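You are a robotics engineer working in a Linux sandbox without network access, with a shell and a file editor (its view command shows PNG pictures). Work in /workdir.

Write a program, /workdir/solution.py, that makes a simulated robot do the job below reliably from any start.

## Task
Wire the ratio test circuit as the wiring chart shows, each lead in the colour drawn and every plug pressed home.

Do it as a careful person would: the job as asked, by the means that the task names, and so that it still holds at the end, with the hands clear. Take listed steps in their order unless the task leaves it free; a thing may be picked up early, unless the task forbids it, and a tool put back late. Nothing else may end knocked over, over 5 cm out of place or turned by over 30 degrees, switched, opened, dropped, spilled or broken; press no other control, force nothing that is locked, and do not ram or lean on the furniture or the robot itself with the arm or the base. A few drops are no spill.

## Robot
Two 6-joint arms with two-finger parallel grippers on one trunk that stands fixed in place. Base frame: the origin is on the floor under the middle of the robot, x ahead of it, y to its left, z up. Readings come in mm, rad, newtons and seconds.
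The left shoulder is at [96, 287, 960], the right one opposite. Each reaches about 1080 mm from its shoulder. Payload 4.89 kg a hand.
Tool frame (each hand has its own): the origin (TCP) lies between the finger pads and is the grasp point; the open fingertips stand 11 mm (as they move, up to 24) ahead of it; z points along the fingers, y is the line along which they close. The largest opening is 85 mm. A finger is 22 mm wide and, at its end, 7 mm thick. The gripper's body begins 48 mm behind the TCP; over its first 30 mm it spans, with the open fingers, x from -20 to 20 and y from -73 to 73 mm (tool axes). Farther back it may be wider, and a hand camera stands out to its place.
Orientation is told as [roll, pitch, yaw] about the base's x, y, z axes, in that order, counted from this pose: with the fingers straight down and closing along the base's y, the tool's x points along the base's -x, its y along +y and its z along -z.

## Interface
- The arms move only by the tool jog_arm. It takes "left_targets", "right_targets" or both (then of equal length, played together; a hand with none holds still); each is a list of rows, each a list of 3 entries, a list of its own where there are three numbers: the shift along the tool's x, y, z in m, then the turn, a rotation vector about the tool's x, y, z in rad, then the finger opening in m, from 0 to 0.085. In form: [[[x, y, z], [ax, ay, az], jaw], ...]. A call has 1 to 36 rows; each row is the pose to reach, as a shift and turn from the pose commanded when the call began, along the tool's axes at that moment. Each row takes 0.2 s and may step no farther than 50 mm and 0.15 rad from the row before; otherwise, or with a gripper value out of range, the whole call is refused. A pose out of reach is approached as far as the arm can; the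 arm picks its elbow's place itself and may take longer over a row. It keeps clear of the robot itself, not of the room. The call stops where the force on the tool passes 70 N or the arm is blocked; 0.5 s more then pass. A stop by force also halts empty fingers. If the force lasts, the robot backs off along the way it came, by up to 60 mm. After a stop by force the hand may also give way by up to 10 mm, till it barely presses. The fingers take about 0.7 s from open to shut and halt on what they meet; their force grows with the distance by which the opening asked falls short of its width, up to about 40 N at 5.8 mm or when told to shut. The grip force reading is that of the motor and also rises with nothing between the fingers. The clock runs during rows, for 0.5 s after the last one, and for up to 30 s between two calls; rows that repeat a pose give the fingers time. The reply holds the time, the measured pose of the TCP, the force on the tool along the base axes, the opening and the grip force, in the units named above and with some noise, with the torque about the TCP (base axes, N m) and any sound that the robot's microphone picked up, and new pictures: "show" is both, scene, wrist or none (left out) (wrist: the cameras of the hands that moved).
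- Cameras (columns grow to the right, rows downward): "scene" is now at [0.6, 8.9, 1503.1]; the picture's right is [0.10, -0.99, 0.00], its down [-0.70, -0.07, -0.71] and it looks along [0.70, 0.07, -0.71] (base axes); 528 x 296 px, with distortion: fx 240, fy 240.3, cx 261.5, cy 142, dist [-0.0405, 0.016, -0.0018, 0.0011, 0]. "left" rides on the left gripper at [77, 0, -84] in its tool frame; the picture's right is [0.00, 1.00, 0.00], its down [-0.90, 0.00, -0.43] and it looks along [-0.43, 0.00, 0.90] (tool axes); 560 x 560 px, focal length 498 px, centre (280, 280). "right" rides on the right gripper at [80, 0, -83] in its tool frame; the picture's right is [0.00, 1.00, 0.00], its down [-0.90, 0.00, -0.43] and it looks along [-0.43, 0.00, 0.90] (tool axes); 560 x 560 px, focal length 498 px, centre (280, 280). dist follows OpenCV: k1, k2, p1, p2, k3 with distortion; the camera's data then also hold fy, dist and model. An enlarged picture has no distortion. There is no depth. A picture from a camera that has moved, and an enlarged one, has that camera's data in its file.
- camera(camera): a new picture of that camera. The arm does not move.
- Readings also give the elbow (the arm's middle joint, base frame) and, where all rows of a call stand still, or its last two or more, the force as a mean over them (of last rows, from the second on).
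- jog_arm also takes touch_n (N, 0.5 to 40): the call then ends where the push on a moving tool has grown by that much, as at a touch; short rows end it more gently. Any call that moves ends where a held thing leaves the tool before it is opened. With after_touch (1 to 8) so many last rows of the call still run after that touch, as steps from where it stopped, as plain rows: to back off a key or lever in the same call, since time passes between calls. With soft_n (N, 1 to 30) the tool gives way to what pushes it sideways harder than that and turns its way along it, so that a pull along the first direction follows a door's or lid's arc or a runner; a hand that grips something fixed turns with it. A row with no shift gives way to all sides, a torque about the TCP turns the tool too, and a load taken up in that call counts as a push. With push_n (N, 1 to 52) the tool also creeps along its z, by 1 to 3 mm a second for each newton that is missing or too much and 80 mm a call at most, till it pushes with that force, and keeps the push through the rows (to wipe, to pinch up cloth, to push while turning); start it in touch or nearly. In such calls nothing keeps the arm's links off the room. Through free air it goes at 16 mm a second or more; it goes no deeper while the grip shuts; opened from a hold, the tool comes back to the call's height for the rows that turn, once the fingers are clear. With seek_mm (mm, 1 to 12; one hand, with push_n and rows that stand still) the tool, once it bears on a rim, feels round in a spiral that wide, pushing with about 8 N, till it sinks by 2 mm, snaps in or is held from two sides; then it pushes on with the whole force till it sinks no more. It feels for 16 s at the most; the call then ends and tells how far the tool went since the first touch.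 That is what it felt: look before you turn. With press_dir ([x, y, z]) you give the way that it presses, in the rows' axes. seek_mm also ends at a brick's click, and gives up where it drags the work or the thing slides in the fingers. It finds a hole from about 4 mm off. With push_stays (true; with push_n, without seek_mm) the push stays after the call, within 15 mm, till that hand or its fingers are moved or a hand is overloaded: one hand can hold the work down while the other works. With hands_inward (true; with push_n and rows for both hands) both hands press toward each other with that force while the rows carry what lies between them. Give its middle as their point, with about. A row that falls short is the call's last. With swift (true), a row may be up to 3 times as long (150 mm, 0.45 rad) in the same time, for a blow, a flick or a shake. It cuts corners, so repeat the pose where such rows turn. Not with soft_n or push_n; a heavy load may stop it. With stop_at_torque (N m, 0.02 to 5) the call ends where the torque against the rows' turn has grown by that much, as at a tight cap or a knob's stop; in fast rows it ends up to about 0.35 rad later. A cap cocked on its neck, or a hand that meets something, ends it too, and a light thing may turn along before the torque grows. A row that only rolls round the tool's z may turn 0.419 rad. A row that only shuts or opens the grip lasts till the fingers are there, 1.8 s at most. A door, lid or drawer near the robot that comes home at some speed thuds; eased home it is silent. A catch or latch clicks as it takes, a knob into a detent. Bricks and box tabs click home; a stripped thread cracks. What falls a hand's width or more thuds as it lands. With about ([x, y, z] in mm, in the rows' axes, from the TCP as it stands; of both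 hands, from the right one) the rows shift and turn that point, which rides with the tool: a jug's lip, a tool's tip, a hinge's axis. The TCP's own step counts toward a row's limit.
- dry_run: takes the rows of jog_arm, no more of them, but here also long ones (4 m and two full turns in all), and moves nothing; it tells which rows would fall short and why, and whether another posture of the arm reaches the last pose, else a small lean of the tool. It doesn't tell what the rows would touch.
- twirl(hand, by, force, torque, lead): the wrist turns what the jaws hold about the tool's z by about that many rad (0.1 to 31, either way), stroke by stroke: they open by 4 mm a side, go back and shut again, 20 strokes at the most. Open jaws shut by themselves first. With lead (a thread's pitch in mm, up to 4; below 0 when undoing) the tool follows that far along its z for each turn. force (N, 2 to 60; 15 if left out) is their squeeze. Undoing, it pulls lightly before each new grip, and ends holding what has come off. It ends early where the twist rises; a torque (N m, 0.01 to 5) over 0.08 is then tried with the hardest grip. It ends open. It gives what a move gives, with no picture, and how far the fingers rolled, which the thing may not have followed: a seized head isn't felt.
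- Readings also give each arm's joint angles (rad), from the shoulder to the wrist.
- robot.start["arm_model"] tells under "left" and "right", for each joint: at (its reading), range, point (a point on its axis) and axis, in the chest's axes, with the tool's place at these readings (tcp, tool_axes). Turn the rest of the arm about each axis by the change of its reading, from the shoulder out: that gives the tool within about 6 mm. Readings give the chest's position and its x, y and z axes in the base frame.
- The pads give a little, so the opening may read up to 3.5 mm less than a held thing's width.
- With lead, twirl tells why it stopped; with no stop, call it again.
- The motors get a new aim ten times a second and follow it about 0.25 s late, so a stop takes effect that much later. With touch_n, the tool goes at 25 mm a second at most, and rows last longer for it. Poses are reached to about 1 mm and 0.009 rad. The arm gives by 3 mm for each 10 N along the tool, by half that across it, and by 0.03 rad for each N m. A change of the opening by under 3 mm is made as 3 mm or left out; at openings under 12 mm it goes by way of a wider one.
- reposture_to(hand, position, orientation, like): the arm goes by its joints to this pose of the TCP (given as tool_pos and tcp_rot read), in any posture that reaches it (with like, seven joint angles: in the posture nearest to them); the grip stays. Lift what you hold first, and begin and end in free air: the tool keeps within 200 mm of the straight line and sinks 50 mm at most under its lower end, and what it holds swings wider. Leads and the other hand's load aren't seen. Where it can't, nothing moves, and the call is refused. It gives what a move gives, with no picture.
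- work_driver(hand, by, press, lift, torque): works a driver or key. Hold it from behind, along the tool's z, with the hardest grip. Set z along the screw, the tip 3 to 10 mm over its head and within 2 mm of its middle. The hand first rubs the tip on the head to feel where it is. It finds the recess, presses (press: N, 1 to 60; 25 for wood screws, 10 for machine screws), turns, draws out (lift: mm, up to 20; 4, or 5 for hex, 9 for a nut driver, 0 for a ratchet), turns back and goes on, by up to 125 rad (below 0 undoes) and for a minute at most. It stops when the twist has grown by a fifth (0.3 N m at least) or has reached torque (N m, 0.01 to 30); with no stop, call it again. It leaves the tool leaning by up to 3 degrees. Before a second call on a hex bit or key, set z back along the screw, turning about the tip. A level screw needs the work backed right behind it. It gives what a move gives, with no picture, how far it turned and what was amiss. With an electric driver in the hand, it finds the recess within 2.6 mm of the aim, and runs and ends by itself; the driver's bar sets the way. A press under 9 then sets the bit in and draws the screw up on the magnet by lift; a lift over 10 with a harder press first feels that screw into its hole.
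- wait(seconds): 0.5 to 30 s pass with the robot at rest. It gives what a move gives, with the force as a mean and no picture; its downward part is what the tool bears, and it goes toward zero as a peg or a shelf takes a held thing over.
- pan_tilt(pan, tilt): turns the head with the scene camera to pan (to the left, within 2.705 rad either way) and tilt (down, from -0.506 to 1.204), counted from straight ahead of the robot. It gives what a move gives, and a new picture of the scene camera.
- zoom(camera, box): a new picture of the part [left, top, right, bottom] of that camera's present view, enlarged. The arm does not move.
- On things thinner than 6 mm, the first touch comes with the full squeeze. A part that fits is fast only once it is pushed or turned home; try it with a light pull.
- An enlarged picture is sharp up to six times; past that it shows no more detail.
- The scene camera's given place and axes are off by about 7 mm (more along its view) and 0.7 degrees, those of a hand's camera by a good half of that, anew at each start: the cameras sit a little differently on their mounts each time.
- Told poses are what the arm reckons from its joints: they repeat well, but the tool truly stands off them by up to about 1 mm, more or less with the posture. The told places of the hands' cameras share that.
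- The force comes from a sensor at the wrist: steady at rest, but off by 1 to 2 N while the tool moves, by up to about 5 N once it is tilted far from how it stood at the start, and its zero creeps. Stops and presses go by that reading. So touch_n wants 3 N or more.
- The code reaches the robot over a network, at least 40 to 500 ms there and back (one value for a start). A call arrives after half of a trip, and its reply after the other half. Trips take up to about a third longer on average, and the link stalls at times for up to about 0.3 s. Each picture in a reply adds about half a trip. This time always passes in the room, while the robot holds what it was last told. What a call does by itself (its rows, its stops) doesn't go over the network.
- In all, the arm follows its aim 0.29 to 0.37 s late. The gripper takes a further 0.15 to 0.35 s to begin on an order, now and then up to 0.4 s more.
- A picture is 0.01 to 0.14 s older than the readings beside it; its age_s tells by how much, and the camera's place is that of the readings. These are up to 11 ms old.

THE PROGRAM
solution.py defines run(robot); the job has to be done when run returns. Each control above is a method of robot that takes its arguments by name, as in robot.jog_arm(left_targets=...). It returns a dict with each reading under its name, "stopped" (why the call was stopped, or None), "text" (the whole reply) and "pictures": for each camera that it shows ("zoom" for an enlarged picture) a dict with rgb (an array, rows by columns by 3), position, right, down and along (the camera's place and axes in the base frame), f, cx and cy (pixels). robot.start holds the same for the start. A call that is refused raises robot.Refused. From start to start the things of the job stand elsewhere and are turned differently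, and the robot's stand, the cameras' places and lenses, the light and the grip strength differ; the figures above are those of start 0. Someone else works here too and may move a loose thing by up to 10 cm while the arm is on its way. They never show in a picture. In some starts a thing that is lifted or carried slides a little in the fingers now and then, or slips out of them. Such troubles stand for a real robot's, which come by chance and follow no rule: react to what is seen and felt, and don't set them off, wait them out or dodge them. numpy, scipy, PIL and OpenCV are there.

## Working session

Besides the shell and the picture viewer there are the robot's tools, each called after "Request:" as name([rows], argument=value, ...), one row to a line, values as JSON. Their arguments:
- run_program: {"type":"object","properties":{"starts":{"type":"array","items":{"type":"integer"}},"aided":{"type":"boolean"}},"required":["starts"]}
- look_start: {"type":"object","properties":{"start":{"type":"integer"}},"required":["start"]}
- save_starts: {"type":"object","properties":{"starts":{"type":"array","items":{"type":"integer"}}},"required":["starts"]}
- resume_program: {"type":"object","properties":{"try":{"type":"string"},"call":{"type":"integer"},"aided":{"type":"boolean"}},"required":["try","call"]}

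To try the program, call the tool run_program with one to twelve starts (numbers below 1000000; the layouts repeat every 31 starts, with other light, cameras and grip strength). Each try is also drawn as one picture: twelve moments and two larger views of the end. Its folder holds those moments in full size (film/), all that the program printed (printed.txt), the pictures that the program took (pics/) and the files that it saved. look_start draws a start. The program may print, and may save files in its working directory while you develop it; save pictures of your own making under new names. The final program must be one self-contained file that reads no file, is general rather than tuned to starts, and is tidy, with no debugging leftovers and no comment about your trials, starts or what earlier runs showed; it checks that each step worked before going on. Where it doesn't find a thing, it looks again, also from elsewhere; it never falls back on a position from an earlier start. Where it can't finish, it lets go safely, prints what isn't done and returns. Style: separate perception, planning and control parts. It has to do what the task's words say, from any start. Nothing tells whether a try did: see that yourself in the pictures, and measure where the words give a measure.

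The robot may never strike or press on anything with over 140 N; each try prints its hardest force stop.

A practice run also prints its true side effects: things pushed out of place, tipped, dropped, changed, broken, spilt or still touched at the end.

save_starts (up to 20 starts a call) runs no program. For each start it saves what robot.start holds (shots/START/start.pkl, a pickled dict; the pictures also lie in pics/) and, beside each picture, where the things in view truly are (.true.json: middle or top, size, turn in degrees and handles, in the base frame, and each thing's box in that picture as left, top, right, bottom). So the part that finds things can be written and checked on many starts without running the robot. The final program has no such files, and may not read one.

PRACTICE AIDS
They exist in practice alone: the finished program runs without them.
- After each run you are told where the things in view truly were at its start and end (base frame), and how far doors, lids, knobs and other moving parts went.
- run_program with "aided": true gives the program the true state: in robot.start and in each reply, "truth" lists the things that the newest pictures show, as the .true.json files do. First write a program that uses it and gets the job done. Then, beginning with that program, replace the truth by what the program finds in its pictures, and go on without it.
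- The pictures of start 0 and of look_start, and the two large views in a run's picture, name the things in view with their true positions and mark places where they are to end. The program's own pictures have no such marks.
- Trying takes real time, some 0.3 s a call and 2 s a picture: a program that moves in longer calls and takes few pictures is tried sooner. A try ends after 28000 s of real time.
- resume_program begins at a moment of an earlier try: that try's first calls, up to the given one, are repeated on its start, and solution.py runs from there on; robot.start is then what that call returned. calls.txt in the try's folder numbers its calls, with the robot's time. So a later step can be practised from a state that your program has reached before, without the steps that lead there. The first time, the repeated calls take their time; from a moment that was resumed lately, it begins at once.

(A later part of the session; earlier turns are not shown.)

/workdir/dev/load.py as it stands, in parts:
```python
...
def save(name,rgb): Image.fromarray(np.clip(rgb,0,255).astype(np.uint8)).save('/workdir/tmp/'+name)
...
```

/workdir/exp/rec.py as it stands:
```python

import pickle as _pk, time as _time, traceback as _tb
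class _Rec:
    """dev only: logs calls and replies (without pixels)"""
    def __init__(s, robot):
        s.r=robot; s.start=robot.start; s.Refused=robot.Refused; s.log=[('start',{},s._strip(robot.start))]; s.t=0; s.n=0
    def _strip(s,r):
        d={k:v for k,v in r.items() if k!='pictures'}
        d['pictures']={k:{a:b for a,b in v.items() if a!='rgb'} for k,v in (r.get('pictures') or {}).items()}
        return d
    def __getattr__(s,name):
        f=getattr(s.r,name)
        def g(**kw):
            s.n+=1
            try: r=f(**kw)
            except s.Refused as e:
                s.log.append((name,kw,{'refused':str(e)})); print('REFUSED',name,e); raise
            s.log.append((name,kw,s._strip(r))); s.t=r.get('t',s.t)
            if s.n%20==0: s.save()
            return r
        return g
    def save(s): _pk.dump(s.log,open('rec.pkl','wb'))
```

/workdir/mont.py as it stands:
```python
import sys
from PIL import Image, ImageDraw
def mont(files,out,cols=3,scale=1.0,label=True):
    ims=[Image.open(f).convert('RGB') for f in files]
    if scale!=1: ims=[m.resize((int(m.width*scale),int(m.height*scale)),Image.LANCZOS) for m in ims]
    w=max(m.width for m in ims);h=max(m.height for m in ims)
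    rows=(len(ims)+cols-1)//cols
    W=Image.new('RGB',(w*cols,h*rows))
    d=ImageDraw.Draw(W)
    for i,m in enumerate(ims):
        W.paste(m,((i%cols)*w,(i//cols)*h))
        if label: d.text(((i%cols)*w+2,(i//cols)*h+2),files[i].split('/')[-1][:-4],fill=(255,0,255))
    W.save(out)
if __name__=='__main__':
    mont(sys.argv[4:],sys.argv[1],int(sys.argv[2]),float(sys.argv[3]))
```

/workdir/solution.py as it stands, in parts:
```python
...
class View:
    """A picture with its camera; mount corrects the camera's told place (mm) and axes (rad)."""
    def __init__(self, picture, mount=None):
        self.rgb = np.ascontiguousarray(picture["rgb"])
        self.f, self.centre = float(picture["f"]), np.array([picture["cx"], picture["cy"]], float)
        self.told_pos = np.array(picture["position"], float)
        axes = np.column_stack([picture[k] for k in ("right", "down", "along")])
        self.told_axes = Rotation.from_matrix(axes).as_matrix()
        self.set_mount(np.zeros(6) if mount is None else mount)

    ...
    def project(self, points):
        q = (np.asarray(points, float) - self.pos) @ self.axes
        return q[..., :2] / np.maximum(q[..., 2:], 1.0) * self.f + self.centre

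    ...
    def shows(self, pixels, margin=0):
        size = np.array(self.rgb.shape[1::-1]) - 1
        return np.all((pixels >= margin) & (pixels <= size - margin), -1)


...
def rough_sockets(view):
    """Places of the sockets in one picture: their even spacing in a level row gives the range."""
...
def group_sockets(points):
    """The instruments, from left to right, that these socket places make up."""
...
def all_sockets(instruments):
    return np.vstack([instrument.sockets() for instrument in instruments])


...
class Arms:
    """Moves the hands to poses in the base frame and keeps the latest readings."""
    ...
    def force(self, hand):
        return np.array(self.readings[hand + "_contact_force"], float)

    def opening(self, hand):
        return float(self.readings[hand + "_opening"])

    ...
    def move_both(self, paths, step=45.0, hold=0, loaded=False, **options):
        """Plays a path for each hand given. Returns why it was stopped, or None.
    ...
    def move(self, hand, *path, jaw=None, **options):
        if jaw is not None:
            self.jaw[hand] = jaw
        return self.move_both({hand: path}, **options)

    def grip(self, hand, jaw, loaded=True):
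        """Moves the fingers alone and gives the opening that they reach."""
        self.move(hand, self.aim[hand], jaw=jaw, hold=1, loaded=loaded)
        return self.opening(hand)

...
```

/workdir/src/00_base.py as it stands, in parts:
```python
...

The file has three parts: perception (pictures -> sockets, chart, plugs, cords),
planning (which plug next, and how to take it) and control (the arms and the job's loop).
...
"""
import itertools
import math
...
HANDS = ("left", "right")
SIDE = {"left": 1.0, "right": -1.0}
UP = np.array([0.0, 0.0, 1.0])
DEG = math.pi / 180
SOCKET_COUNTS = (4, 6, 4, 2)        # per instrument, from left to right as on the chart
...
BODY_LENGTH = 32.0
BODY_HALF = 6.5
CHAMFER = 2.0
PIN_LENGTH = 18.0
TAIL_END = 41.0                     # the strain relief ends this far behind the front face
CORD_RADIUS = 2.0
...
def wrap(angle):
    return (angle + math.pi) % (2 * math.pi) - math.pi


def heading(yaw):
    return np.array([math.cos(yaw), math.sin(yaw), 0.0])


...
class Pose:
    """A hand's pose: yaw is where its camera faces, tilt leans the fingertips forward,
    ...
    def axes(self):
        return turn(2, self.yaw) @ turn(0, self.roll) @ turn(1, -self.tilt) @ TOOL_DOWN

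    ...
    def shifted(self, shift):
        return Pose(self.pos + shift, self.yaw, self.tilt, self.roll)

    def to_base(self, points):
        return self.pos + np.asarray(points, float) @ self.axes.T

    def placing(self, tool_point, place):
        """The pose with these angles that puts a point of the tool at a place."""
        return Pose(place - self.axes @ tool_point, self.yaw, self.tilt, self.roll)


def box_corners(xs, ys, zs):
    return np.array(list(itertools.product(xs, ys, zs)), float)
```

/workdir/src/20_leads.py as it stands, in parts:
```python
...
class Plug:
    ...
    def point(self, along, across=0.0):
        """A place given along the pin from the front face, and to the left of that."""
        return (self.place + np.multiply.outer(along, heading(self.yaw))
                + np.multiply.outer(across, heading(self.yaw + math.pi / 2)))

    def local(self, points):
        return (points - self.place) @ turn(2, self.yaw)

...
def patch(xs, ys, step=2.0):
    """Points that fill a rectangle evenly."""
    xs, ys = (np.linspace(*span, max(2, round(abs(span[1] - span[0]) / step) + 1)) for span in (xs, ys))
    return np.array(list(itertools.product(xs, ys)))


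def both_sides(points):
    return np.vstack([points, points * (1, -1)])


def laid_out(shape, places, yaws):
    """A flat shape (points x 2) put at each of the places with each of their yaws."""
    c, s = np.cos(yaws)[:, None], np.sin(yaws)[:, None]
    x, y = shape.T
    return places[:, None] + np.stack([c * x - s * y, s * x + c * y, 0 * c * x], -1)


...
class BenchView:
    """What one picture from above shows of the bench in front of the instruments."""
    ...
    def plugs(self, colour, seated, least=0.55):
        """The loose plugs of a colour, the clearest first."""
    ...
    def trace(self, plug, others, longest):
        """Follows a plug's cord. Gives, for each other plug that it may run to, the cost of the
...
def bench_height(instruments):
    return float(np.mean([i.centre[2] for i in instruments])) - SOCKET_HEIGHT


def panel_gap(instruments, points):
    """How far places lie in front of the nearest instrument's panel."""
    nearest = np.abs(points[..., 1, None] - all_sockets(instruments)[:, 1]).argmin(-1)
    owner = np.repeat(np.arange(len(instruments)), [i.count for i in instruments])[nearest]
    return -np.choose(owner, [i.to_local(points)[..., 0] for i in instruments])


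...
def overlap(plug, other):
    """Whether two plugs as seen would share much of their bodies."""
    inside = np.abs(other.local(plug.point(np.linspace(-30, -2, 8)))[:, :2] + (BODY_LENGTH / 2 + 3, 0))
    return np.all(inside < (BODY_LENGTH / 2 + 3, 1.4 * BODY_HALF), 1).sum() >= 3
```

View /workdir/tmp/a.png

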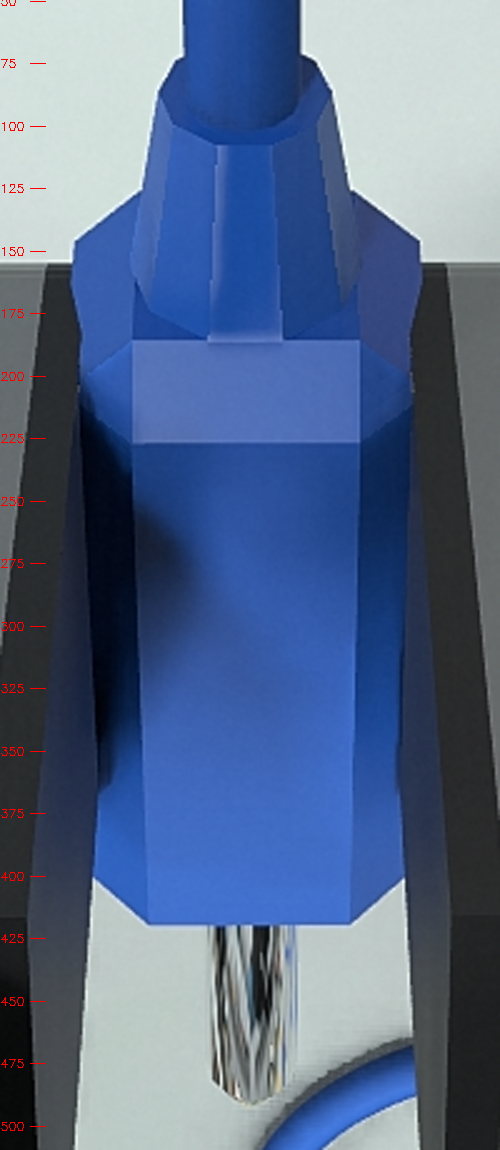

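```bash
cd /workdir && python3 - <<'E'
p='src/00_base.py'; s=open(p).read()
s=s.replace("CHAMFER = 2.0","CHAMFER = 2.5").replace("TAIL_END = 41.0 ","TAIL_END = 40.0 ")
open(p,'w').write(s)
E
cat > src/35_grasp.py <<'E'
# ======================================================================================
# Planning: how to take hold of a plug or a cord
# ======================================================================================

PLUG_TILT = 10 * DEG                # leaning back this far, the hand's body stays off the panel
INSTRUMENT_HEIGHT = 120.0           # at the panels, at most
LOW_TIPS, HIGH_TIPS = 1.3, 4.4      # fingertips over the bench; high ones clear a cord that lies flat


def finger_length(opening):
    """How far the fingertips stand ahead of the TCP."""
    return float(np.interp(opening, (0, 13, 26, 50, 85), (24.3, 24.2, 23.75, 21.0, 11.0)))


@functools.lru_cache(maxsize=None)
def hand_points(opening):
    """Points on the outside of the hand at a small opening, in the tool frame."""
    inner, tip = opening / 2, finger_length(opening)
    blocks = (((-11, 11), (inner, inner + 7), (tip - 6, tip), 4),       # fingertip
              ((-10, 10), (inner + 7, inner + 13), (0, tip - 8), 5),    # finger
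              ((-19, 19), (inner, inner + 27), (-14, -3), 9),           # its joint
              ((-19, 19), (inner + 27, 53), (-36, -30), 9),             # link
              ((-19, 19), (0, 66), (-62, -52), 12),                     # knuckle
              ((-38, 38), (0, 25), (-130, -78), 25),                    # wrist
              ((-55, 0), (0, 25), (-123, -85), 25),
              ((50, 100), (0, 20), (-115, -75), 20))                    # camera
    points = np.vstack([np.column_stack([flat, np.full(len(flat), z)])
                        for xs, ys, zs, step in blocks for flat in [patch(xs, ys, step)] for z in zs])
    return np.vstack([points, points * (1, -1, 1)])


def clear_of(points, instruments, plugs, margin=3.0):
    """Whether a hand with these points can come down from above past the instruments and plugs."""
    low = points[points[:, 2] < bench_height(instruments) + INSTRUMENT_HEIGHT]
    if len(low) and panel_gap(instruments, low).min() < margin:
        return False
    for plug in plugs:
        if np.linalg.norm((plug.middle - points.mean(0))[:2]) > 140:
            continue
        x, y, z = plug.local(low).T
        half = np.where((x < 0) & (x > -BODY_LENGTH), BODY_HALF, np.where(x > 0, 2.0, 4.0))
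        room = 0.5 if plug.socket is None else margin
        if np.any((x < PIN_LENGTH + room) & (x > -TAIL_END - room) & (np.abs(y) < half + room) & (z < half + room)):
            return False
    return True


@dataclass
class Grasp:
    pose: Pose
    opening: float
    cost: float
    hand: str = None


def pose_over(place, yaw, tilt, roll, opening, tips):
    """The pose whose tool axis runs through a place, with the hand's lowest point at the height tips."""
    pose = Pose(place, yaw, tilt, roll)
    axis = pose.axes[:, 2]
    return pose.shifted(axis * (tips - pose.to_base(hand_points(opening))[:, 2].min()) / axis[2])


E
cat > src/60_job.py <<'E'
# ======================================================================================
# Control: finding the instruments and looking at the bench
# ======================================================================================

CAMERA_PLACE = np.array([78.0, 0.0, -84.0])     # in the tool frame, roughly


class Trouble(Exception):
    """A step went wrong in a way that the job cannot go on from."""


def looking_at(target, distance, yaw, tilt, lean=20 * DEG):
    """The pose that has the camera this far from a target, which lies lean off the tool's axis."""
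    way = np.array([-math.sin(lean), 0.0, math.cos(lean)])
    return Pose(target, yaw, tilt).placing(CAMERA_PLACE + distance * way, target)


def parked(hand):
    return Pose([450.0, 450.0 * SIDE[hand], 1100.0])


class Lookout:
    """Carries the cameras about, and knows the instruments as each hand has measured them."""
    SEARCH = ((500, 220, 1050, 25), (520, 330, 1050, 25), (450, 200, 1150, 25), (560, 150, 1080, 35))
    CALIBRATION = ((0.12, 270, -25, 25), (0.2, 230, 20, 35), (0.45, 300, 0, 5),
                   (0.55, 230, -20, 35), (0.85, 260, 25, 20), (0.9, 230, -5, 15))

    def __init__(self, arms):
        self.arms = arms
        self.instruments = None
        self.seen_by = {}

    @property
    def bench(self):
        return bench_height(self.instruments)

    def find_instruments(self):
        points = []
        for x, y, z, tilt in self.SEARCH:
            self.arms.move_both({hand: [Pose([x, y * SIDE[hand], z], 0.0, tilt * DEG)] for hand in HANDS})
            latest = [rough_sockets(self.arms.view(hand)) for hand in HANDS]
            points += latest
            for chosen in (latest, points):
                self.instruments = group_sockets(np.vstack(chosen))
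                if tuple(i.count for i in self.instruments) == SOCKET_COUNTS:
                    return
        raise Trouble("the instruments' sockets were not found")

    def read_chart(self):
        """Reads the chart, which stands behind the instruments, through enlarged pictures of the head camera."""
        robot = self.arms.robot
        self.arms.move_both({hand: [parked(hand)] for hand in HANDS})
        middle = all_sockets(self.instruments).mean(0)
        head = robot.camera(camera="scene")["pictures"]["scene"]
        for side, up, half in ((20, 290, 280), (20, 300, 210), (140, 300, 230), (-100, 300, 230), (20, 200, 260),
                               (20, 400, 260), (260, 290, 280), (-220, 290, 280)):
            target = middle + (130, side, up)
            if half != 280:
                way = target - head["position"]
                head = robot.pan_tilt(pan=math.atan2(way[1], way[0]),
                                      tilt=math.atan2(-way[2], math.hypot(*way[:2])))["pictures"]["scene"]
            view = View(head)
            corners = view.project(target + box_corners((0, 0), (-half, half), (-0.65 * half, 0.65 * half)))
            size = np.array(view.rgb.shape[1::-1])
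            box = np.r_[np.clip(corners.min(0), 0, size - 20), np.clip(corners.max(0), 20, size)]
            wires = read_chart(robot.zoom(camera="scene", box=box.astype(int).tolist())["pictures"]["zoom"]["rgb"])
            if wires:
                return wires
        raise Trouble("the wiring chart could not be read")

    def calibrate(self):
        """Looks at the sockets from several sides, which places them and the hands' cameras."""
        sockets = all_sockets(self.instruments)
        spans = {"left": (sockets[0], sockets[np.abs(sockets[:, 1] + 20).argmin()]),
                 "right": (sockets[np.abs(sockets[:, 1] - 20).argmin()], sockets[-1])}
        views = {hand: [] for hand in HANDS}
        counts = {}
        for farther in (0.0, 40.0):
            for share, distance, yaw, tilt in self.CALIBRATION:
                self.arms.move_both({hand: [looking_at(a + share * (b - a), distance + farther, yaw * DEG, tilt * DEG)]
                                     for hand, (a, b) in spans.items()})
                for hand in HANDS:
                    views[hand].append(self.arms.view(hand))
            errors = []
            for hand in HANDS:
                self.arms.mount[hand], self.seen_by[hand], error, seen = calibrate(
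                    views[hand], self.instruments, np.zeros(6))
                counts[hand] = [part.sum() * (np.mean(part > 1) > 0.6) for part in
                                np.split(seen, np.cumsum(SOCKET_COUNTS)[:-1])]
                errors.append(error)
            if max(errors) < 0.6 and np.maximum(*counts.values()).min() > 0:
                break
        else:
            raise Trouble("the sockets could not be measured")
        self.instruments = [self.seen_by[max(HANDS, key=lambda hand: counts[hand][k])][k]
                            for k in range(len(SOCKET_COUNTS))]
        for hand in HANDS:
            self.seen_by[hand] = [own if count else shared for own, shared, count in
                                  zip(self.seen_by[hand], self.instruments, counts[hand])]

    def socket(self, hand, index):
        """A socket's place for that hand, and the way that a plug goes in."""
        yaws = np.repeat([i.yaw for i in self.instruments], SOCKET_COUNTS)
        return all_sockets(self.seen_by[hand])[index], yaws[index]

    def bench_view(self, hand):
        view = self.arms.view(hand)
        tip = self.arms.pose(hand).to_base([11.0, 0.0, finger_length(self.arms.opening(hand))])
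        return BenchView(view, self.seen_by[hand], int(view.project(tip)[1]) - 8)

    def survey(self, shift=np.zeros(3)):
        """Both hands' pictures of the whole bench."""
        middle = all_sockets(self.instruments).mean(0) + shift
        self.arms.jaw.update({hand: Arms.OPEN for hand in HANDS})
        self.arms.move_both({hand: [Pose(middle + (-250, 220 * SIDE[hand], 450))] for hand in HANDS})
        return [self.bench_view(hand) for hand in HANDS]

    def close_up(self, hand, place, opening):
        """A picture from straight above a place on the bench, with the other hand out of the way."""
        other = HANDS[hand == "left"]
        pose = looking_at(np.r_[place[:2], self.bench], 285.0, 0.0, -12 * DEG, 12 * DEG)
        self.arms.jaw[hand] = opening
        self.arms.move_both({hand: [pose], other: [parked(other)]})
        return self.bench_view(hand)


E
sed -i 's/^import itertools/import functools\nimport itertools/' src/00_base.py
cat > exp/e4.py <<'E'
LOG=open('log.txt','w')
def log(*a): print(*a,file=LOG,flush=True)
def run(robot):
    robot=_Rec(robot)
    try: run2(robot)
    except Exception: log(_tb.format_exc()); print(_tb.format_exc())
    robot.save()
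def all_plugs(views,seated):
    out=[]
    for B in views:
        for c in COLOURS:
            for p in B.plugs(c,seated):
                if p.score>0.75 and B.shows(p.point(np.array([-55,10.]))) and not any(overlap(p,q) for q in out if q.colour==c):
                    p.view=B; out.append(p)
    return out
def run2(robot):
    A=Arms(robot); L=Lookout(A)
    L.find_instruments(); wires=L.read_chart(); L.calibrate()
    _pk.dump(dict(mount=A.mount,seen={h:[(i.centre,i.yaw,i.count) for i in L.seen_by[h]] for h in HANDS}),open('cal.pkl','wb'))
    seated=[]; ins=L.instruments; S=all_sockets(ins)
    def F(h): return A.force(h)
    def closeup(h,p,o):
        B=L.close_up(h,p.middle,o)
        q=min(B.plugs(p.colour,seated),key=lambda q:np.linalg.norm(q.middle-p.middle))
        log('  close',q.place-p.place,round(wrap(q.yaw-p.yaw)/DEG,1),round(q.score,2),'n',robot.n)
        return B,q
    def descend(h,pose,o):
        A.move(h,Pose(np.r_[pose.pos[:2],A.aim[h].pos[2]],pose.yaw,pose.tilt,pose.roll),pose.shifted(UP*16),jaw=o,hold=1)
        f0=F(h)
        st=A.move(h,pose,step=4,touch_n=5,hold=1,loaded=True)
        log('  down',st,A.pose(h).pos-pose.pos,F(h)-f0)
    def insert(h,held,sock,offsets):
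        place,yaw=L.socket(h,sock); d=heading(yaw); n=heading(yaw+math.pi/2)
        def at(depth,dy=0,dz=0): return Pose(place,yaw,PLUG_TILT).placing(held,place+d*(depth-18)+n*dy+UP*dz)
        up=A.aim[h].shifted(UP*70)
        st=A.move(h,up,step=20)
        if not st: st=A.move(h,at(-60,0,40),at(-20,0,36),at(-20),step=25,hold=2)
        log('  carried',st,A.opening(h),'n',robot.n+1)
        if st: return False
        A.view(h,[150,270,410,530]); f0=F(h)
        for dy,dz in offsets+[(0,0)]:
            A.move(h,at(-2,dy,dz),step=10,hold=1)
            A.move(h,at(4,dy,dz),step=2,hold=2,loaded=True)
            log('  probe',dy,dz,'pos',A.pose(h).pos-at(0).pos,'F',F(h)-f0,A.heard)
            if (dy,dz)!=(0,0): A.move(h,at(-2,dy,dz),step=3,loaded=True)
        if -(F(h)-f0)[0]>14:
            A.move(h,at(-1),step=3,loaded=True)
            pd=(d@A.aim[h].axes).tolist()
            st=A.move(h,A.aim[h],hold=5,push_n=20,seek_mm=5,press_dir=pd)
            log('  seek',st,A.readings['text'][-420:],A.pose(h).pos-at(0).pos,F(h)-f0)
        else:
            for depth in (12,16,18,20,22,24,26):
                A.move(h,at(depth),step=2.5,hold=2,loaded=True)
                log('  push',depth,'pos',A.pose(h).pos-at(0).pos,'F',F(h)-f0,A.heard)
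                if -(F(h)-f0)[0]>38: break
        A.view(h,[150,270,410,530])
        A.move(h,A.pose(h),hold=1); A.grip(h,24)
        A.move(h,A.aim[h].shifted(UP*20-d*3),A.aim[h].shifted(UP*130-d*40))
        return True
    def held_of(pose,p): return (p.place-pose.pos)@pose.axes
    def free_socket(p,y):
        ks=[k for w in wires if w.colour==p.colour for k in w.sockets if k not in [q.socket for q in seated]]
        return min(ks,key=lambda k:abs(S[k,1]-y))
    # near plugs: rolled pinch for one, cord pull for another
    views=L.survey(); plugs=all_plugs(views,seated)
    near=sorted([p for p in plugs if panel_gap(ins,p.middle)<50],key=lambda p:-panel_gap(ins,p.middle))
    log([(p.colour,round(float(panel_gap(ins,p.middle)))) for p in near])
    for p in near[:-1]:
        h='left' if p.place[1]>0 else 'right'; o=18.0
        B,q=closeup(h,p,o)
        sg=-np.sign(q.yaw)
        for r in (10,14,18,21,24,27,30):
            pose=pose_over(q.point(-17),q.yaw,0*DEG,sg*r*DEG,o,L.bench+0.7)
            if clear_of(pose.to_base(hand_points(o)),ins,[]): break
        log('PINCH',q.colour,'gap',panel_gap(ins,q.middle),'roll',r,held_of(pose,q))
        descend(h,pose,o); f0=F(h)
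        log('  grip',A.grip(h,0),F(h)-f0); A.view(h,[150,270,410,530])
        st=A.move(h,pose.shifted(UP*15),step=8); log('  lift',st,A.opening(h)); A.view(h,[150,270,410,530])
        st=A.move(h,pose.shifted(UP*15+[-45,0,0]),pose.shifted(UP*1+[-45,0,0]),step=12); log('  put',st,A.opening(h))
        A.grip(h,20); A.move(h,A.aim[h].shifted(UP*140))
    views=L.survey(); plugs=all_plugs(views,seated)
    p=min(plugs,key=lambda p:panel_gap(ins,p.middle))
    way=p.view.trace(p,[],300)[None][1]
    t=np.gradient(way,axis=0); ang=np.arctan2(t[:,1],t[:,0])
    i=next(i for i in range(4,len(way)) if math.cos(ang[i])<-0.85)
    h='left' if way[i,1]>0 else 'right'; o=14.0
    L.close_up(h,way[i],o)
    pose=pose_over(way[i],wrap(ang[i]+math.pi),10*DEG,0,o,L.bench-1.5)
    log('CORD',p.colour,p.place,'s',5*i,way[i],clear_of(pose.to_base(hand_points(o)),ins,[]),'bench',L.bench,'n',robot.n)
    descend(h,pose,o)
    q=A.pose(h); log('  tips at',q.to_base(hand_points(o))[:,2].min())
    A.move(h,q.shifted(UP*0.5),hold=2,loaded=True); f0=F(h); log('  rest',f0)
    log('  grip',A.grip(h,0),F(h)-f0); A.view(h,[150,270,410,530])
    pose=A.aim[h]
    st=A.move(h,pose.shifted(UP*30),pose.shifted(UP*30+[-160,0,0]),pose.shifted(UP*4+[-170,0,0]),step=15); log('  pulled',st,A.opening(h))
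    A.view(h); A.grip(h,16); A.move(h,A.aim[h].shifted(UP*140))
    tests=[('yellow',14,LOW_TIPS,[(1.5,0),(-1.5,0),(2.5,0),(-2.5,0)]),('black',None,HIGH_TIPS,[(0,1.5),(0,-1.5),(0,2.5),(0,-2.5)]),
           ('green',None,HIGH_TIPS,[]),('red',None,LOW_TIPS,[(3.5,0),(0,3.5)])]
    for colour,sock,tips,offs in tests:
        views=L.survey(); plugs=all_plugs(views,seated)
        def clutter(p): return p.view.at(p.view.taken,laid_out(both_sides(patch((-32,-4),(10,26))),p.place[None],np.array([p.yaw]))).mean()
        cands=[p for p in plugs if p.colour==colour and panel_gap(ins,p.middle)>72]
        if sock is not None: cands=[p for p in cands if p.place[1]<60]
        if not cands: continue
        p=min(cands,key=clutter); k=sock if sock is not None else free_socket(p,p.place[1])
        h='left' if S[k,1]>0 else 'right'; o=24.0
        log('PLUG',colour,k,h,'tips',tips,p.place)
        B,q=closeup(h,p,o)
        pose=pose_over(q.point(-18),q.yaw,PLUG_TILT,0,o,L.bench+tips)
        descend(h,pose,o); log('  grip',A.grip(h,0),'held',held_of(A.pose(h),q)); A.view(h,[150,270,410,530])
        held=held_of(A.pose(h),q); held[1]=0
        if insert(h,held,k,offs): seated.append(Plug(colour,S[k].copy(),0.0,socket=k))
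        else: A.grip(h,24); A.move(h,A.aim[h].shifted(UP*100))
    L.survey()
E
cat > build.sh <<'E'
#!/bin/bash
# build.sh [extra files...]: concatenates the sources into solution.py
cd /workdir; cat src/*.py "$@" > solution.py; python3 -m py_compile solution.py
E
chmod +x build.sh; ./build.sh exp/rec.py exp/e4.py; cd dev; python3 - <<'E'
from load import *
# sign of roll: which way leans the hand away from the panel
for yaw in (90,-90):
    for r in (20,-20):
        p=pose_over(np.array([830,0,746.5]),yaw*DEG,0,r*DEG,18.0,740.7); P=p.to_base(hand_points(18.0))
        print(yaw,r,p.pos,P[P[:,2]<860][:,0].max())
print(len(hand_points(18.0)))
E
```

```text
90 20 [838.1   -0.   768.75] 921.3233886008015
90 -20 [821.9    0.   768.75] 866.1362387761951
-90 20 [821.9   -0.   768.75] 866.1362387761951
-90 -20 [838.1    0.   768.75] 921.3233886008015
456
```

Request:
run_program(starts=[3,5])

```text
start 3: the program ran to its end; ended at 288 s after 190 calls; force stops 0; side effects: none; picture: runs/008_start3/film.png
truly, at the start (base frame, mm): red patch lead middle [830.0, 347.0, 743.0]; red test plug middle [824.0, 224.0, 746.0], turned 162.0 degrees; red test plug middle [782.0, 237.0, 746.0], turned 162.0 degrees; black patch lead middle [551.0, 206.0, 707.0]; black test plug middle [645.0, 78.0, 747.0], turned -146.0 degrees; black test plug middle [607.0, 57.0, 747.0], turned -155.0 degrees; red patch lead middle [673.0, -280.0, 744.0]; red test plug middle [687.0, -158.0, 747.0], turned -14.0 degrees; red test plug middle [728.0, -173.0, 746.0], turned -15.0 degrees; blue patch lead middle [775.0, 109.0, 743.0]; blue test plug middle [828.0, 0.0, 746.0], turned -164.0 degrees; blue test plug middle [785.0, -12.0, 746.0], turned -165.0 degrees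; blue patch lead middle [660.0, 320.0, 743.0]; blue test plug middle [687.0, 202.0, 746.0], turned -178.0 degrees; blue test plug middle [643.0, 201.0, 746.0], turned -178.0 degrees; yellow patch lead middle [788.0, -269.0, 743.0]
truly, at the end (base frame, mm): red patch lead middle [734.0, 220.0, 756.0]; red test plug middle [842.0, 222.0, 746.0], turned -112.0 degrees; red test plug middle [858.0, 210.0, 780.0], turned -90.0 degrees; black patch lead middle [620.0, -8.0, 746.0]; black test plug middle [639.0, 75.0, 747.0], turned -142.0 degrees; black test plug middle [857.0, -80.0, 780.0], turned -90.0 degrees; red patch lead middle [670.0, -267.0, 743.0]; red test plug middle [716.0, -149.0, 746.0], turned -27.0 degrees; red test plug middle [728.0, -173.0, 746.0], turned -15.0 degrees; blue patch lead middle [647.0, 146.0, 746.0]; blue test plug middle [757.0, 87.0, 746.0], turned -123.0 degrees; blue test plug middle [740.0, 81.0, 746.0], turned -117.0 degrees; blue patch lead middle [660.0, 320.0, 743.0]; blue test plug middle [687.0, 202.0, 746.0], turned -178.0 degrees; blue test plug middle [643.0, 201.0, 746.0], turned -178.0 degrees; yellow patch lead middle [736.0, -281.0, 760.0]

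start 5: the program ran to its end; ended at 373 s after 214 calls; force stops 0; side effects: none; picture: runs/008_start5/film.png
truly, at the start (base frame, mm): red patch lead middle [811.0, 446.0, 743.0]; red test plug middle [826.0, 326.0, 746.0], turned 176.0 degrees; red test plug middle [782.0, 329.0, 746.0], turned 176.0 degrees; black patch lead middle [625.0, 308.0, 743.0]; black test plug middle [647.0, 139.0, 746.0], turned -180.0 degrees; black test plug middle [603.0, 138.0, 746.0], turned -180.0 degrees; red patch lead middle [717.0, -186.0, 743.0]; red test plug middle [694.0, -67.0, 746.0], turned 0.0 degrees; red test plug middle [738.0, -67.0, 746.0], turned 0.0 degrees; blue patch lead middle [779.0, 236.0, 743.0]; blue test plug middle [816.0, 120.0, 746.0], turned -173.0 degrees; blue test plug middle [772.0, 115.0, 746.0], turned -173.0 degrees; blue patch lead middle [733.0, 474.0, 743.0]; blue test plug middle [738.0, 353.0, 746.0], turned 171.0 degrees; blue test plug middle [694.0, 359.0, 746.0], turned 171.0 degrees; yellow patch lead middle [834.0, -146.0, 743.0]
truly, at the end (base frame, mm): red patch lead middle [692.0, 466.0, 745.0]; red test plug middle [789.0, 384.0, 747.0], turned -133.0 degrees; red test plug middle [766.0, 385.0, 747.0], turned -124.0 degrees; black patch lead middle [682.0, 174.0, 752.0]; black test plug middle [858.0, 20.0, 780.0], turned -90.0 degrees; black test plug middle [595.0, 109.0, 746.0], turned -150.0 degrees; red patch lead middle [727.0, -147.0, 752.0]; red test plug middle [686.0, -25.0, 746.0], turned -3.0 degrees; red test plug middle [858.0, -100.0, 780.0], turned -90.0 degrees; blue patch lead middle [757.0, 235.0, 743.0]; blue test plug middle [773.0, 119.0, 746.0], turned 179.0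 degrees; blue test plug middle [758.0, 115.0, 746.0], turned -173.0 degrees; blue patch lead middle [730.0, 474.0, 743.0]; blue test plug middle [736.0, 354.0, 746.0], turned 178.0 degrees; blue test plug middle [694.0, 359.0, 746.0], turned 171.0 degrees; yellow patch lead middle [752.0, -218.0, 751.0]
```

```bash
cd /workdir; cut -c1-150 runs/008_start3/log.txt; echo ======; cut -c1-150 runs/008_start5/log.txt
```

```text
[('yellow', 43), ('blue', 38), ('red', 37)]
  close [-0.57919027 -0.50025882  0.        ] 1.5 1.0 n 29
PINCH yellow gap 42.95672998751287 roll 21 [-1.70000000e+01  4.32070957e-14  2.39561067e+01]
  down None [0.09285462 0.74238518 0.21049545] [-0.5  0.1  0.3]
  grip 14.4 [ 0.7 -0.8  2.2]
  lift None 14.1
  put None 14.1
  close [-1.50430205 -1.07403746  0.        ] 0.0 1.0 n 40
PINCH blue gap 39.646930023801005 roll 24 [-1.70000000e+01  1.38929016e-14  2.48016916e+01]
  down None [-1.0038652  -0.55616302  0.01797501] [ 0.6 -0.4  0.1]
  grip 0.0 [-0.2  0.6  0.6]
  lift None 0.0
  put None 0.0
CORD blue [838.5225296   -5.00280153 747.02455227] s 165 [770.87849096 183.82028486 743.52455227] True bench 740.5245522651314 n 54
  down stopped in row 5 (left hand): the force on the tool changed by as much as was asked; the commanded pose now lies on the row's line, as far alon
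  tips at 741.1602263663117
  rest [0.5 0.2 1.5]
  grip 2.9 [-0.1 -0.2 -0.1]
  pulled None 2.9
PLUG yellow 14 right tips 1.3 [ 785.12145219 -144.94103212  747.02455227]
  close [-6.96347374  1.3136483   0.        ] 1.5 0.83 n 68
  down None [-0.24924846  0.4170068   0.10795465] [ 0.   0.4 -0.1]
  grip 13.1 held [-17.31154178  -0.11318329  23.87009298]
  carried None 13.1 n 75
  probe 1.5 0 pos [ 1.58374442  1.13024792 -0.48465422] F [-6.6 -1.4 -0.7] 
  probe -1.5 0 pos [ 1.58374442  0.13024792 -0.58465422] F [-7.5  4.8 -1.1] 
  probe 2.5 0 pos [ 1.48374442  1.43024792 -0.48465422] F [-9.1 -3.1  1. ] 
  probe -2.5 0 pos [-2.31625558 -2.26975208  0.31534578] F [-23.5   0.    4.1] 
  probe 0 0 pos [ 1.58374442  0.73024792 -0.28465422] F [-7.2  2.1 -0.2] 
  push 12 pos [ 6.18374442  1.13024792 -0.68465422] F [-20.9   1.3   0.2] 
  push 16 pos [ 9.18374442  0.83024792 -0.58465422] F [-22.2   1.4   1.3] 
  push 18 pos [10.38374442  0.73024792 -0.58465422] F [-27.4   1.1   2.3] 
  push 20 pos [11.28374442  0.93024792 -0.28465422] F [-31.7   0.7   3.4] 
  push 22 pos [11.68374442  0.93024792 -0.28465422] F [-34.9   0.4   4.1] 
  push 24 pos [14.68374442  1.03024792 -0.78465422] F [-31.1  -0.1   2.5] heard: snap
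  push 26 pos [16.08374442  0.93024792 -0.78465422] F [-34.3   0.3   4. ] 
PLUG black 10 right tips 4.4 [613.18161957  52.11684066 747.02455227]
  close [-1.05690215 -1.54700841  0.        ] 1.5 0.99 n 105
  down None [0.60969241 0.23652961 0.40795465] [-0.1  0.1 -0.1]
  grip 13.1 held [-17.55954282  -0.63044269  27.25020731]
  carried None 12.7 n 112
  probe 0 1.5 pos [ 3.92539398  0.41124238 -0.00467323] F [-1.3  1.4 -2.9] 
  probe 0 -1.5 pos [ 4.12539398  0.51124238 -0.80467323] F [-0.8  0.8  2.5] 
  probe 0 2.5 pos [1.92539398 0.31124238 0.89532677] F [-5.6 -0.5 -2.3] 
  probe 0 -2.5 pos [ 0.62539398  0.41124238 -2.60467323] F [-10.3  -0.2   0.8] 
  probe 0 0 pos [ 4.22539398  0.21124238 -0.20467323] F [-0.6  2.6 -0.3] 
  push 12 pos [10.72539398  0.71124238 -0.20467323] F [-3.4  1.9  0.3] 
  push 16 pos [13.42539398  0.61124238 -0.30467323] F [-8.6  0.8  2.1] 
  push 18 pos [ 1.44253940e+01  6.11242383e-01 -4.67323403e-03] F [-11.9   0.3   2.1] 
  push 20 pos [ 1.49253940e+01  7.11242383e-01 -4.67323403e-03] F [-18.9  -1.1   2.9] 
  push 22 pos [17.52539398  0.71124238 -0.40467323] F [-14.7  -0.8   2.2] heard: snap
  push 24 pos [17.72539398  0.71124238 -0.30467323] F [-22.8  -2.2   1.5] 
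  push 26 pos [17.92539398  0.81124238 -0.30467323] F [-25.8  -3.2   2. ] 
PLUG green 8 left tips 4.4 [647.54231137 -16.38519378 747.02455227]
  close [0.52908847 0.88932346 0.        ] 0.0 0.84 n 142
  down None [-0.50555666 -0.76957808 -1.09204535] [ 0.  -0.6  0.4]
  grip 13.1 held [-18.74631581  -0.58950952  25.89008668]
  carried None 13.1 n 149
  probe 0 0 pos [-0.24248191 -0.63891098 -0.43779683] F [-13.2   0.5   1.6] 
  push 12 pos [ 0.35751809 -0.73891098  0.56220317] F [-39.   5.   7.] 
PLUG red 4 left tips 1.3 [782.20311746 231.50645946 747.02455227]
  close [-1.39685708  1.03056645  0.        ] -1.5 1.0 n 161
  down None [-0.26745332  0.16193024 -0.69204535] [ 0.2 -0.2 -0.3]
  grip 12.7 held [-17.89456725   0.35160733  23.12190484]
  carried None 12.7 n 168
  probe 3.5 0 pos [-0.07040007  3.45833891 -0.15957448] F [-13.8   2.2   2.4] 
  probe 0 3.5 pos [3.32959993 0.25833891 0.74042552] F [-2.8  1.5 -5.1] 
  probe 0 0 pos [3.62959993 0.35833891 0.44042552] F [-0.3  1.2  1.2] 
  push 12 pos [10.22959993  0.25833891  0.64042552] F [-5.6  3.   2.1] 
  push 16 pos [12.32959993  0.35833891  0.94042552] F [-12.5   3.7   4.4] 
  push 18 pos [13.22959993  0.45833891  1.04042552] F [-16.5   4.    5.3] 
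  push 20 pos [14.12959993  0.25833891  1.04042552] F [-20.2   4.    6. ] 
  push 22 pos [17.92959993  0.25833891  1.04042552] F [-15.3   3.8   4.3] heard: snap
  push 24 pos [18.02959993  0.25833891  1.14042552] F [-20.6   4.1   5.6] 
  push 26 pos [18.22959993  0.35833891  1.34042552] F [-26.6   4.2   6.6] 
======
[('blue', 49), ('red', 39), ('yellow', 34)]
  close [-0.29534736  0.84202618  0.        ] -1.5 1.0 n 47
PINCH blue gap 49.37798408304101 roll 18 [-1.70000000e+01 -3.38672575e-14  2.30587929e+01]
  down None [ 0.29662317 -0.12180116 -0.31270489] [ 0.  -0.4 -0.2]
  grip 13.7 [-0.8  0.8  3.6]
  lift None 13.7
  put None 13.7
  close [-0.58301313 -0.89171495  0.        ] -1.5 1.0 n 58
PINCH red gap 38.87658486813178 roll 24 [-1.70000000e+01 -9.15289156e-14  2.47305201e+01]
  down None [ 0.07034411 -0.09424218  0.42505605] [ 0.3  0.  -0.3]
  grip 0.0 [-1.   0.1  1.6]
  lift None 0.0
  put None 0.0
CORD red [836.80712903 319.74596143 747.08248961] s 170 [825.51740136 524.17108255 743.58248961] False bench 740.5174712217046 n 72
  down stopped in row 6 (left hand): the force on the tool changed by as much as was asked; the commanded pose now lies on the row's line, as far alon
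  tips at 740.4543833361223
  rest [-0.3  0.   0.9]
  grip 2.7 [ 0.2 -0.1  0.2]
  pulled None 2.7
PLUG yellow 14 right tips 1.3 [784.60048315 -30.78512765 747.01747122]
  close [0.91400607 0.12939794 0.        ] 0.0 1.0 n 86
  down None [-0.47568216 -0.54322644  0.11503569] [0.9 0.3 0.5]
  grip 13.3 held [-18.07375357  -0.5773879   23.95123997]
  carried None 13.3 n 93
  probe 1.5 0 pos [ 3.99151061 -0.01775385  0.31830191] F [-0.8 -2.9 -0.1] 
  probe -1.5 0 pos [ 3.39151061 -0.51775385  0.11830191] F [-0.9  3.5 -0.4] 
  probe 2.5 0 pos [0.49151061 2.18224615 0.41830191] F [-10.6  -1.3   2.1] 
  probe -2.5 0 pos [ 3.49151061 -0.51775385  0.51830191] F [-1.1  5.1 -0.3] 
  probe 0 0 pos [3.99151061 0.08224615 0.31830191] F [-0.3 -0.2  0.1] 
  push 12 pos [11.39151061 -0.11775385  0.21830191] F [-3.9 -0.8  0.9] 
  push 16 pos [13.19151061 -0.11775385  0.51830191] F [-10.4  -0.4   1.9] 
  push 18 pos [14.29151061 -0.21775385  0.41830191] F [-14.4  -0.5   1.8] 
  push 20 pos [17.19151061 -0.11775385  0.51830191] F [-10.9  -0.6   1.6] heard: snap
  push 22 pos [18.19151061 -0.31775385  0.41830191] F [-14.7  -0.3   2.6] 
  push 24 pos [18.29151061 -0.31775385  0.41830191] F [-20.9  -1.2   3.6] 
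  push 26 pos [18.49151061 -0.31775385  0.41830191] F [-27.   -2.8   4.2] 
PLUG black 10 left tips 4.4 [648.29334045 132.28255118 747.08248961]
  close [-0.10127756  0.29376919  0.        ] -1.5 1.0 n 123
  down None [-0.6920629   0.23245732  0.21503569] [0.2 0.2 0.5]
  grip 12.9 held [-17.86093662   0.75073399  27.0614534 ]
  carried None 13.3 n 130
  probe 0 1.5 pos [3.45769622 0.17412637 1.00559959] F [-2.8 -0.6 -2.2] 
  probe 0 -1.5 pos [ 0.15769622 -0.62587363 -0.29440041] F [-13.8   1.4   4.8] 
  probe 0 2.5 pos [ 3.65769622 -0.22587363  0.80559959] F [-3.1 -0.3 -2.1] 
  probe 0 -2.5 pos [-0.94230378 -0.62587363 -2.79440041] F [-14.8   0.5   2. ] 
  probe 0 0 pos [ 3.15769622 -0.32587363  0.70559959] F [-2.9 -1.   1.7] 
  push 12 pos [10.55769622 -0.22587363  0.70559959] F [-6.2 -0.7  2.5] 
  push 16 pos [12.05769622 -0.12587363  0.90559959] F [-14.9   0.3   4.6] 
  push 18 pos [12.55769622 -0.32587363  1.00559959] F [-18.2   2.6   5.5] 
  push 20 pos [16.15769622 -0.22587363  1.10559959] F [-13.4   0.9   4.2] heard: snap
  push 22 pos [17.05769622 -0.22587363  1.00559959] F [-18.1   3.7   3.8] 
  push 24 pos [17.15769622 -0.32587363  1.00559959] F [-24.6   4.4   4.6] 
  push 26 pos [17.35769622 -0.32587363  1.00559959] F [-28.7   4.    5.9] 
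PLUG green 8 left tips 4.4 [602.41934593  75.09162305 747.01747122]
  close [-0.33748874  1.76318783  0.06501839] 1.5 0.8 n 160
  down None [-0.19101871  0.2153934  -0.48496431] [ 0.2 -0.1  0.7]
  grip 13.3 held [-17.60230354  -0.29608244  26.23868044]
  carried None 13.3 n 167
  probe 0 0 pos [ 3.9167699  -0.20271637 -0.21996024] F [-0.4 -0.5 -0.3] 
  push 12 pos [10.3167699  -0.30271637 -0.11996024] F [-5.3 -1.   0.4] 
  push 16 pos [13.1167699  -0.20271637 -0.01996024] F [-8.8 -0.1  1.2] 
  push 18 pos [14.4167699  -0.50271637  0.28003976] F [-14.2   1.5   2.3] 
  push 20 pos [15.0167699  -0.40271637  0.28003976] F [-17.5   2.    2.6] 
  push 22 pos [18.0167699  -0.60271637  0.18003976] F [-14.4   1.4   2. ] 
  push 24 pos [19.5167699  -0.60271637  0.18003976] F [-15.3   1.6   2.2] heard: snap
  push 26 pos [19.6167699  -0.60271637  0.28003976] F [-24.2   2.4   3.1] 
PLUG red 13 right tips 1.3 [737.69530185 -59.91263245 747.01747122]
  close [ 0.94161239 -0.01241708  0.        ] 0.0 0.9 n 185
  down None [0.56308576 0.9811227  0.71503569] [-0.1  0.1  0.3]
  grip 12.9 held [-16.63019104   0.66224272  24.31121834]
  carried None 13.3 n 192
  probe 3.5 0 pos [ 0.6665506   3.50427194 -0.33959079] F [-12.5  -2.2   1.8] 
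  probe 0 3.5 pos [1.8665506  0.30427194 1.56040921] F [-4.9 -0.5 -2. ] 
  probe 0 0 pos [4.2665506  0.00427194 0.26040921] F [-0.3 -0.5  0.7] 
  push 12 pos [11.4665506   0.20427194  0.26040921] F [-4.3 -1.6  1.9] 
  push 16 pos [13.4665506   0.20427194  0.36040921] F [-9.4 -2.   3.6] 
  push 18 pos [1.47665506e+01 4.27193762e-03 6.60409214e-01] F [-12.8  -1.3   4.2] 
  push 20 pos [1.66665506e+01 4.27193762e-03 7.60409214e-01] F [-12.3  -2.1   4.3] 
  push 22 pos [1.85665506e+01 4.27193762e-03 5.60409214e-01] F [-11.7  -0.7   4.4] heard: snap
  push 24 pos [1.86665506e+01 4.27193762e-03 5.60409214e-01] F [-20.   -1.7   5.8] 
  push 26 pos [1.88665506e+01 4.27193762e-03 5.60409214e-01] F [-26.3  -3.5   6.4] 
```

```bash
cd /workdir && ls runs/008_start3/pics/*.png | sed 's/.*\///' | tail -n +19 | tr '\n' ' '; cd runs/008_start3/pics; python3 /workdir/mont.py /workdir/tmp/a.png 6 0.55 $(ls *zoom.png | tail -n +2) $(ls ../../008_start5/pics/*zoom.png | tail -n +2 | head -18)
```

```text
027_right.png 030_left.png 031_right.png 033_right.png 038_zoom.png 040_zoom.png 047_right.png 052_zoom.png 054_zoom.png 061_left.png 062_right.png 064_left.png 071_zoom.png 073_left.png 078_left.png 079_right.png 082_right.png 087_zoom.png 091_zoom.png 118_zoom.png 123_left.png 124_right.png 127_right.png 131_zoom.png 135_zoom.png 160_zoom.png 166_left.png 167_right.png 169_left.png 174_zoom.png 177_zoom.png 182_zoom.png 187_left.png 188_right.png 191_left.png 195_zoom.png 199_zoom.png 216_zoom.png 222_left.png 223_right.png 
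```

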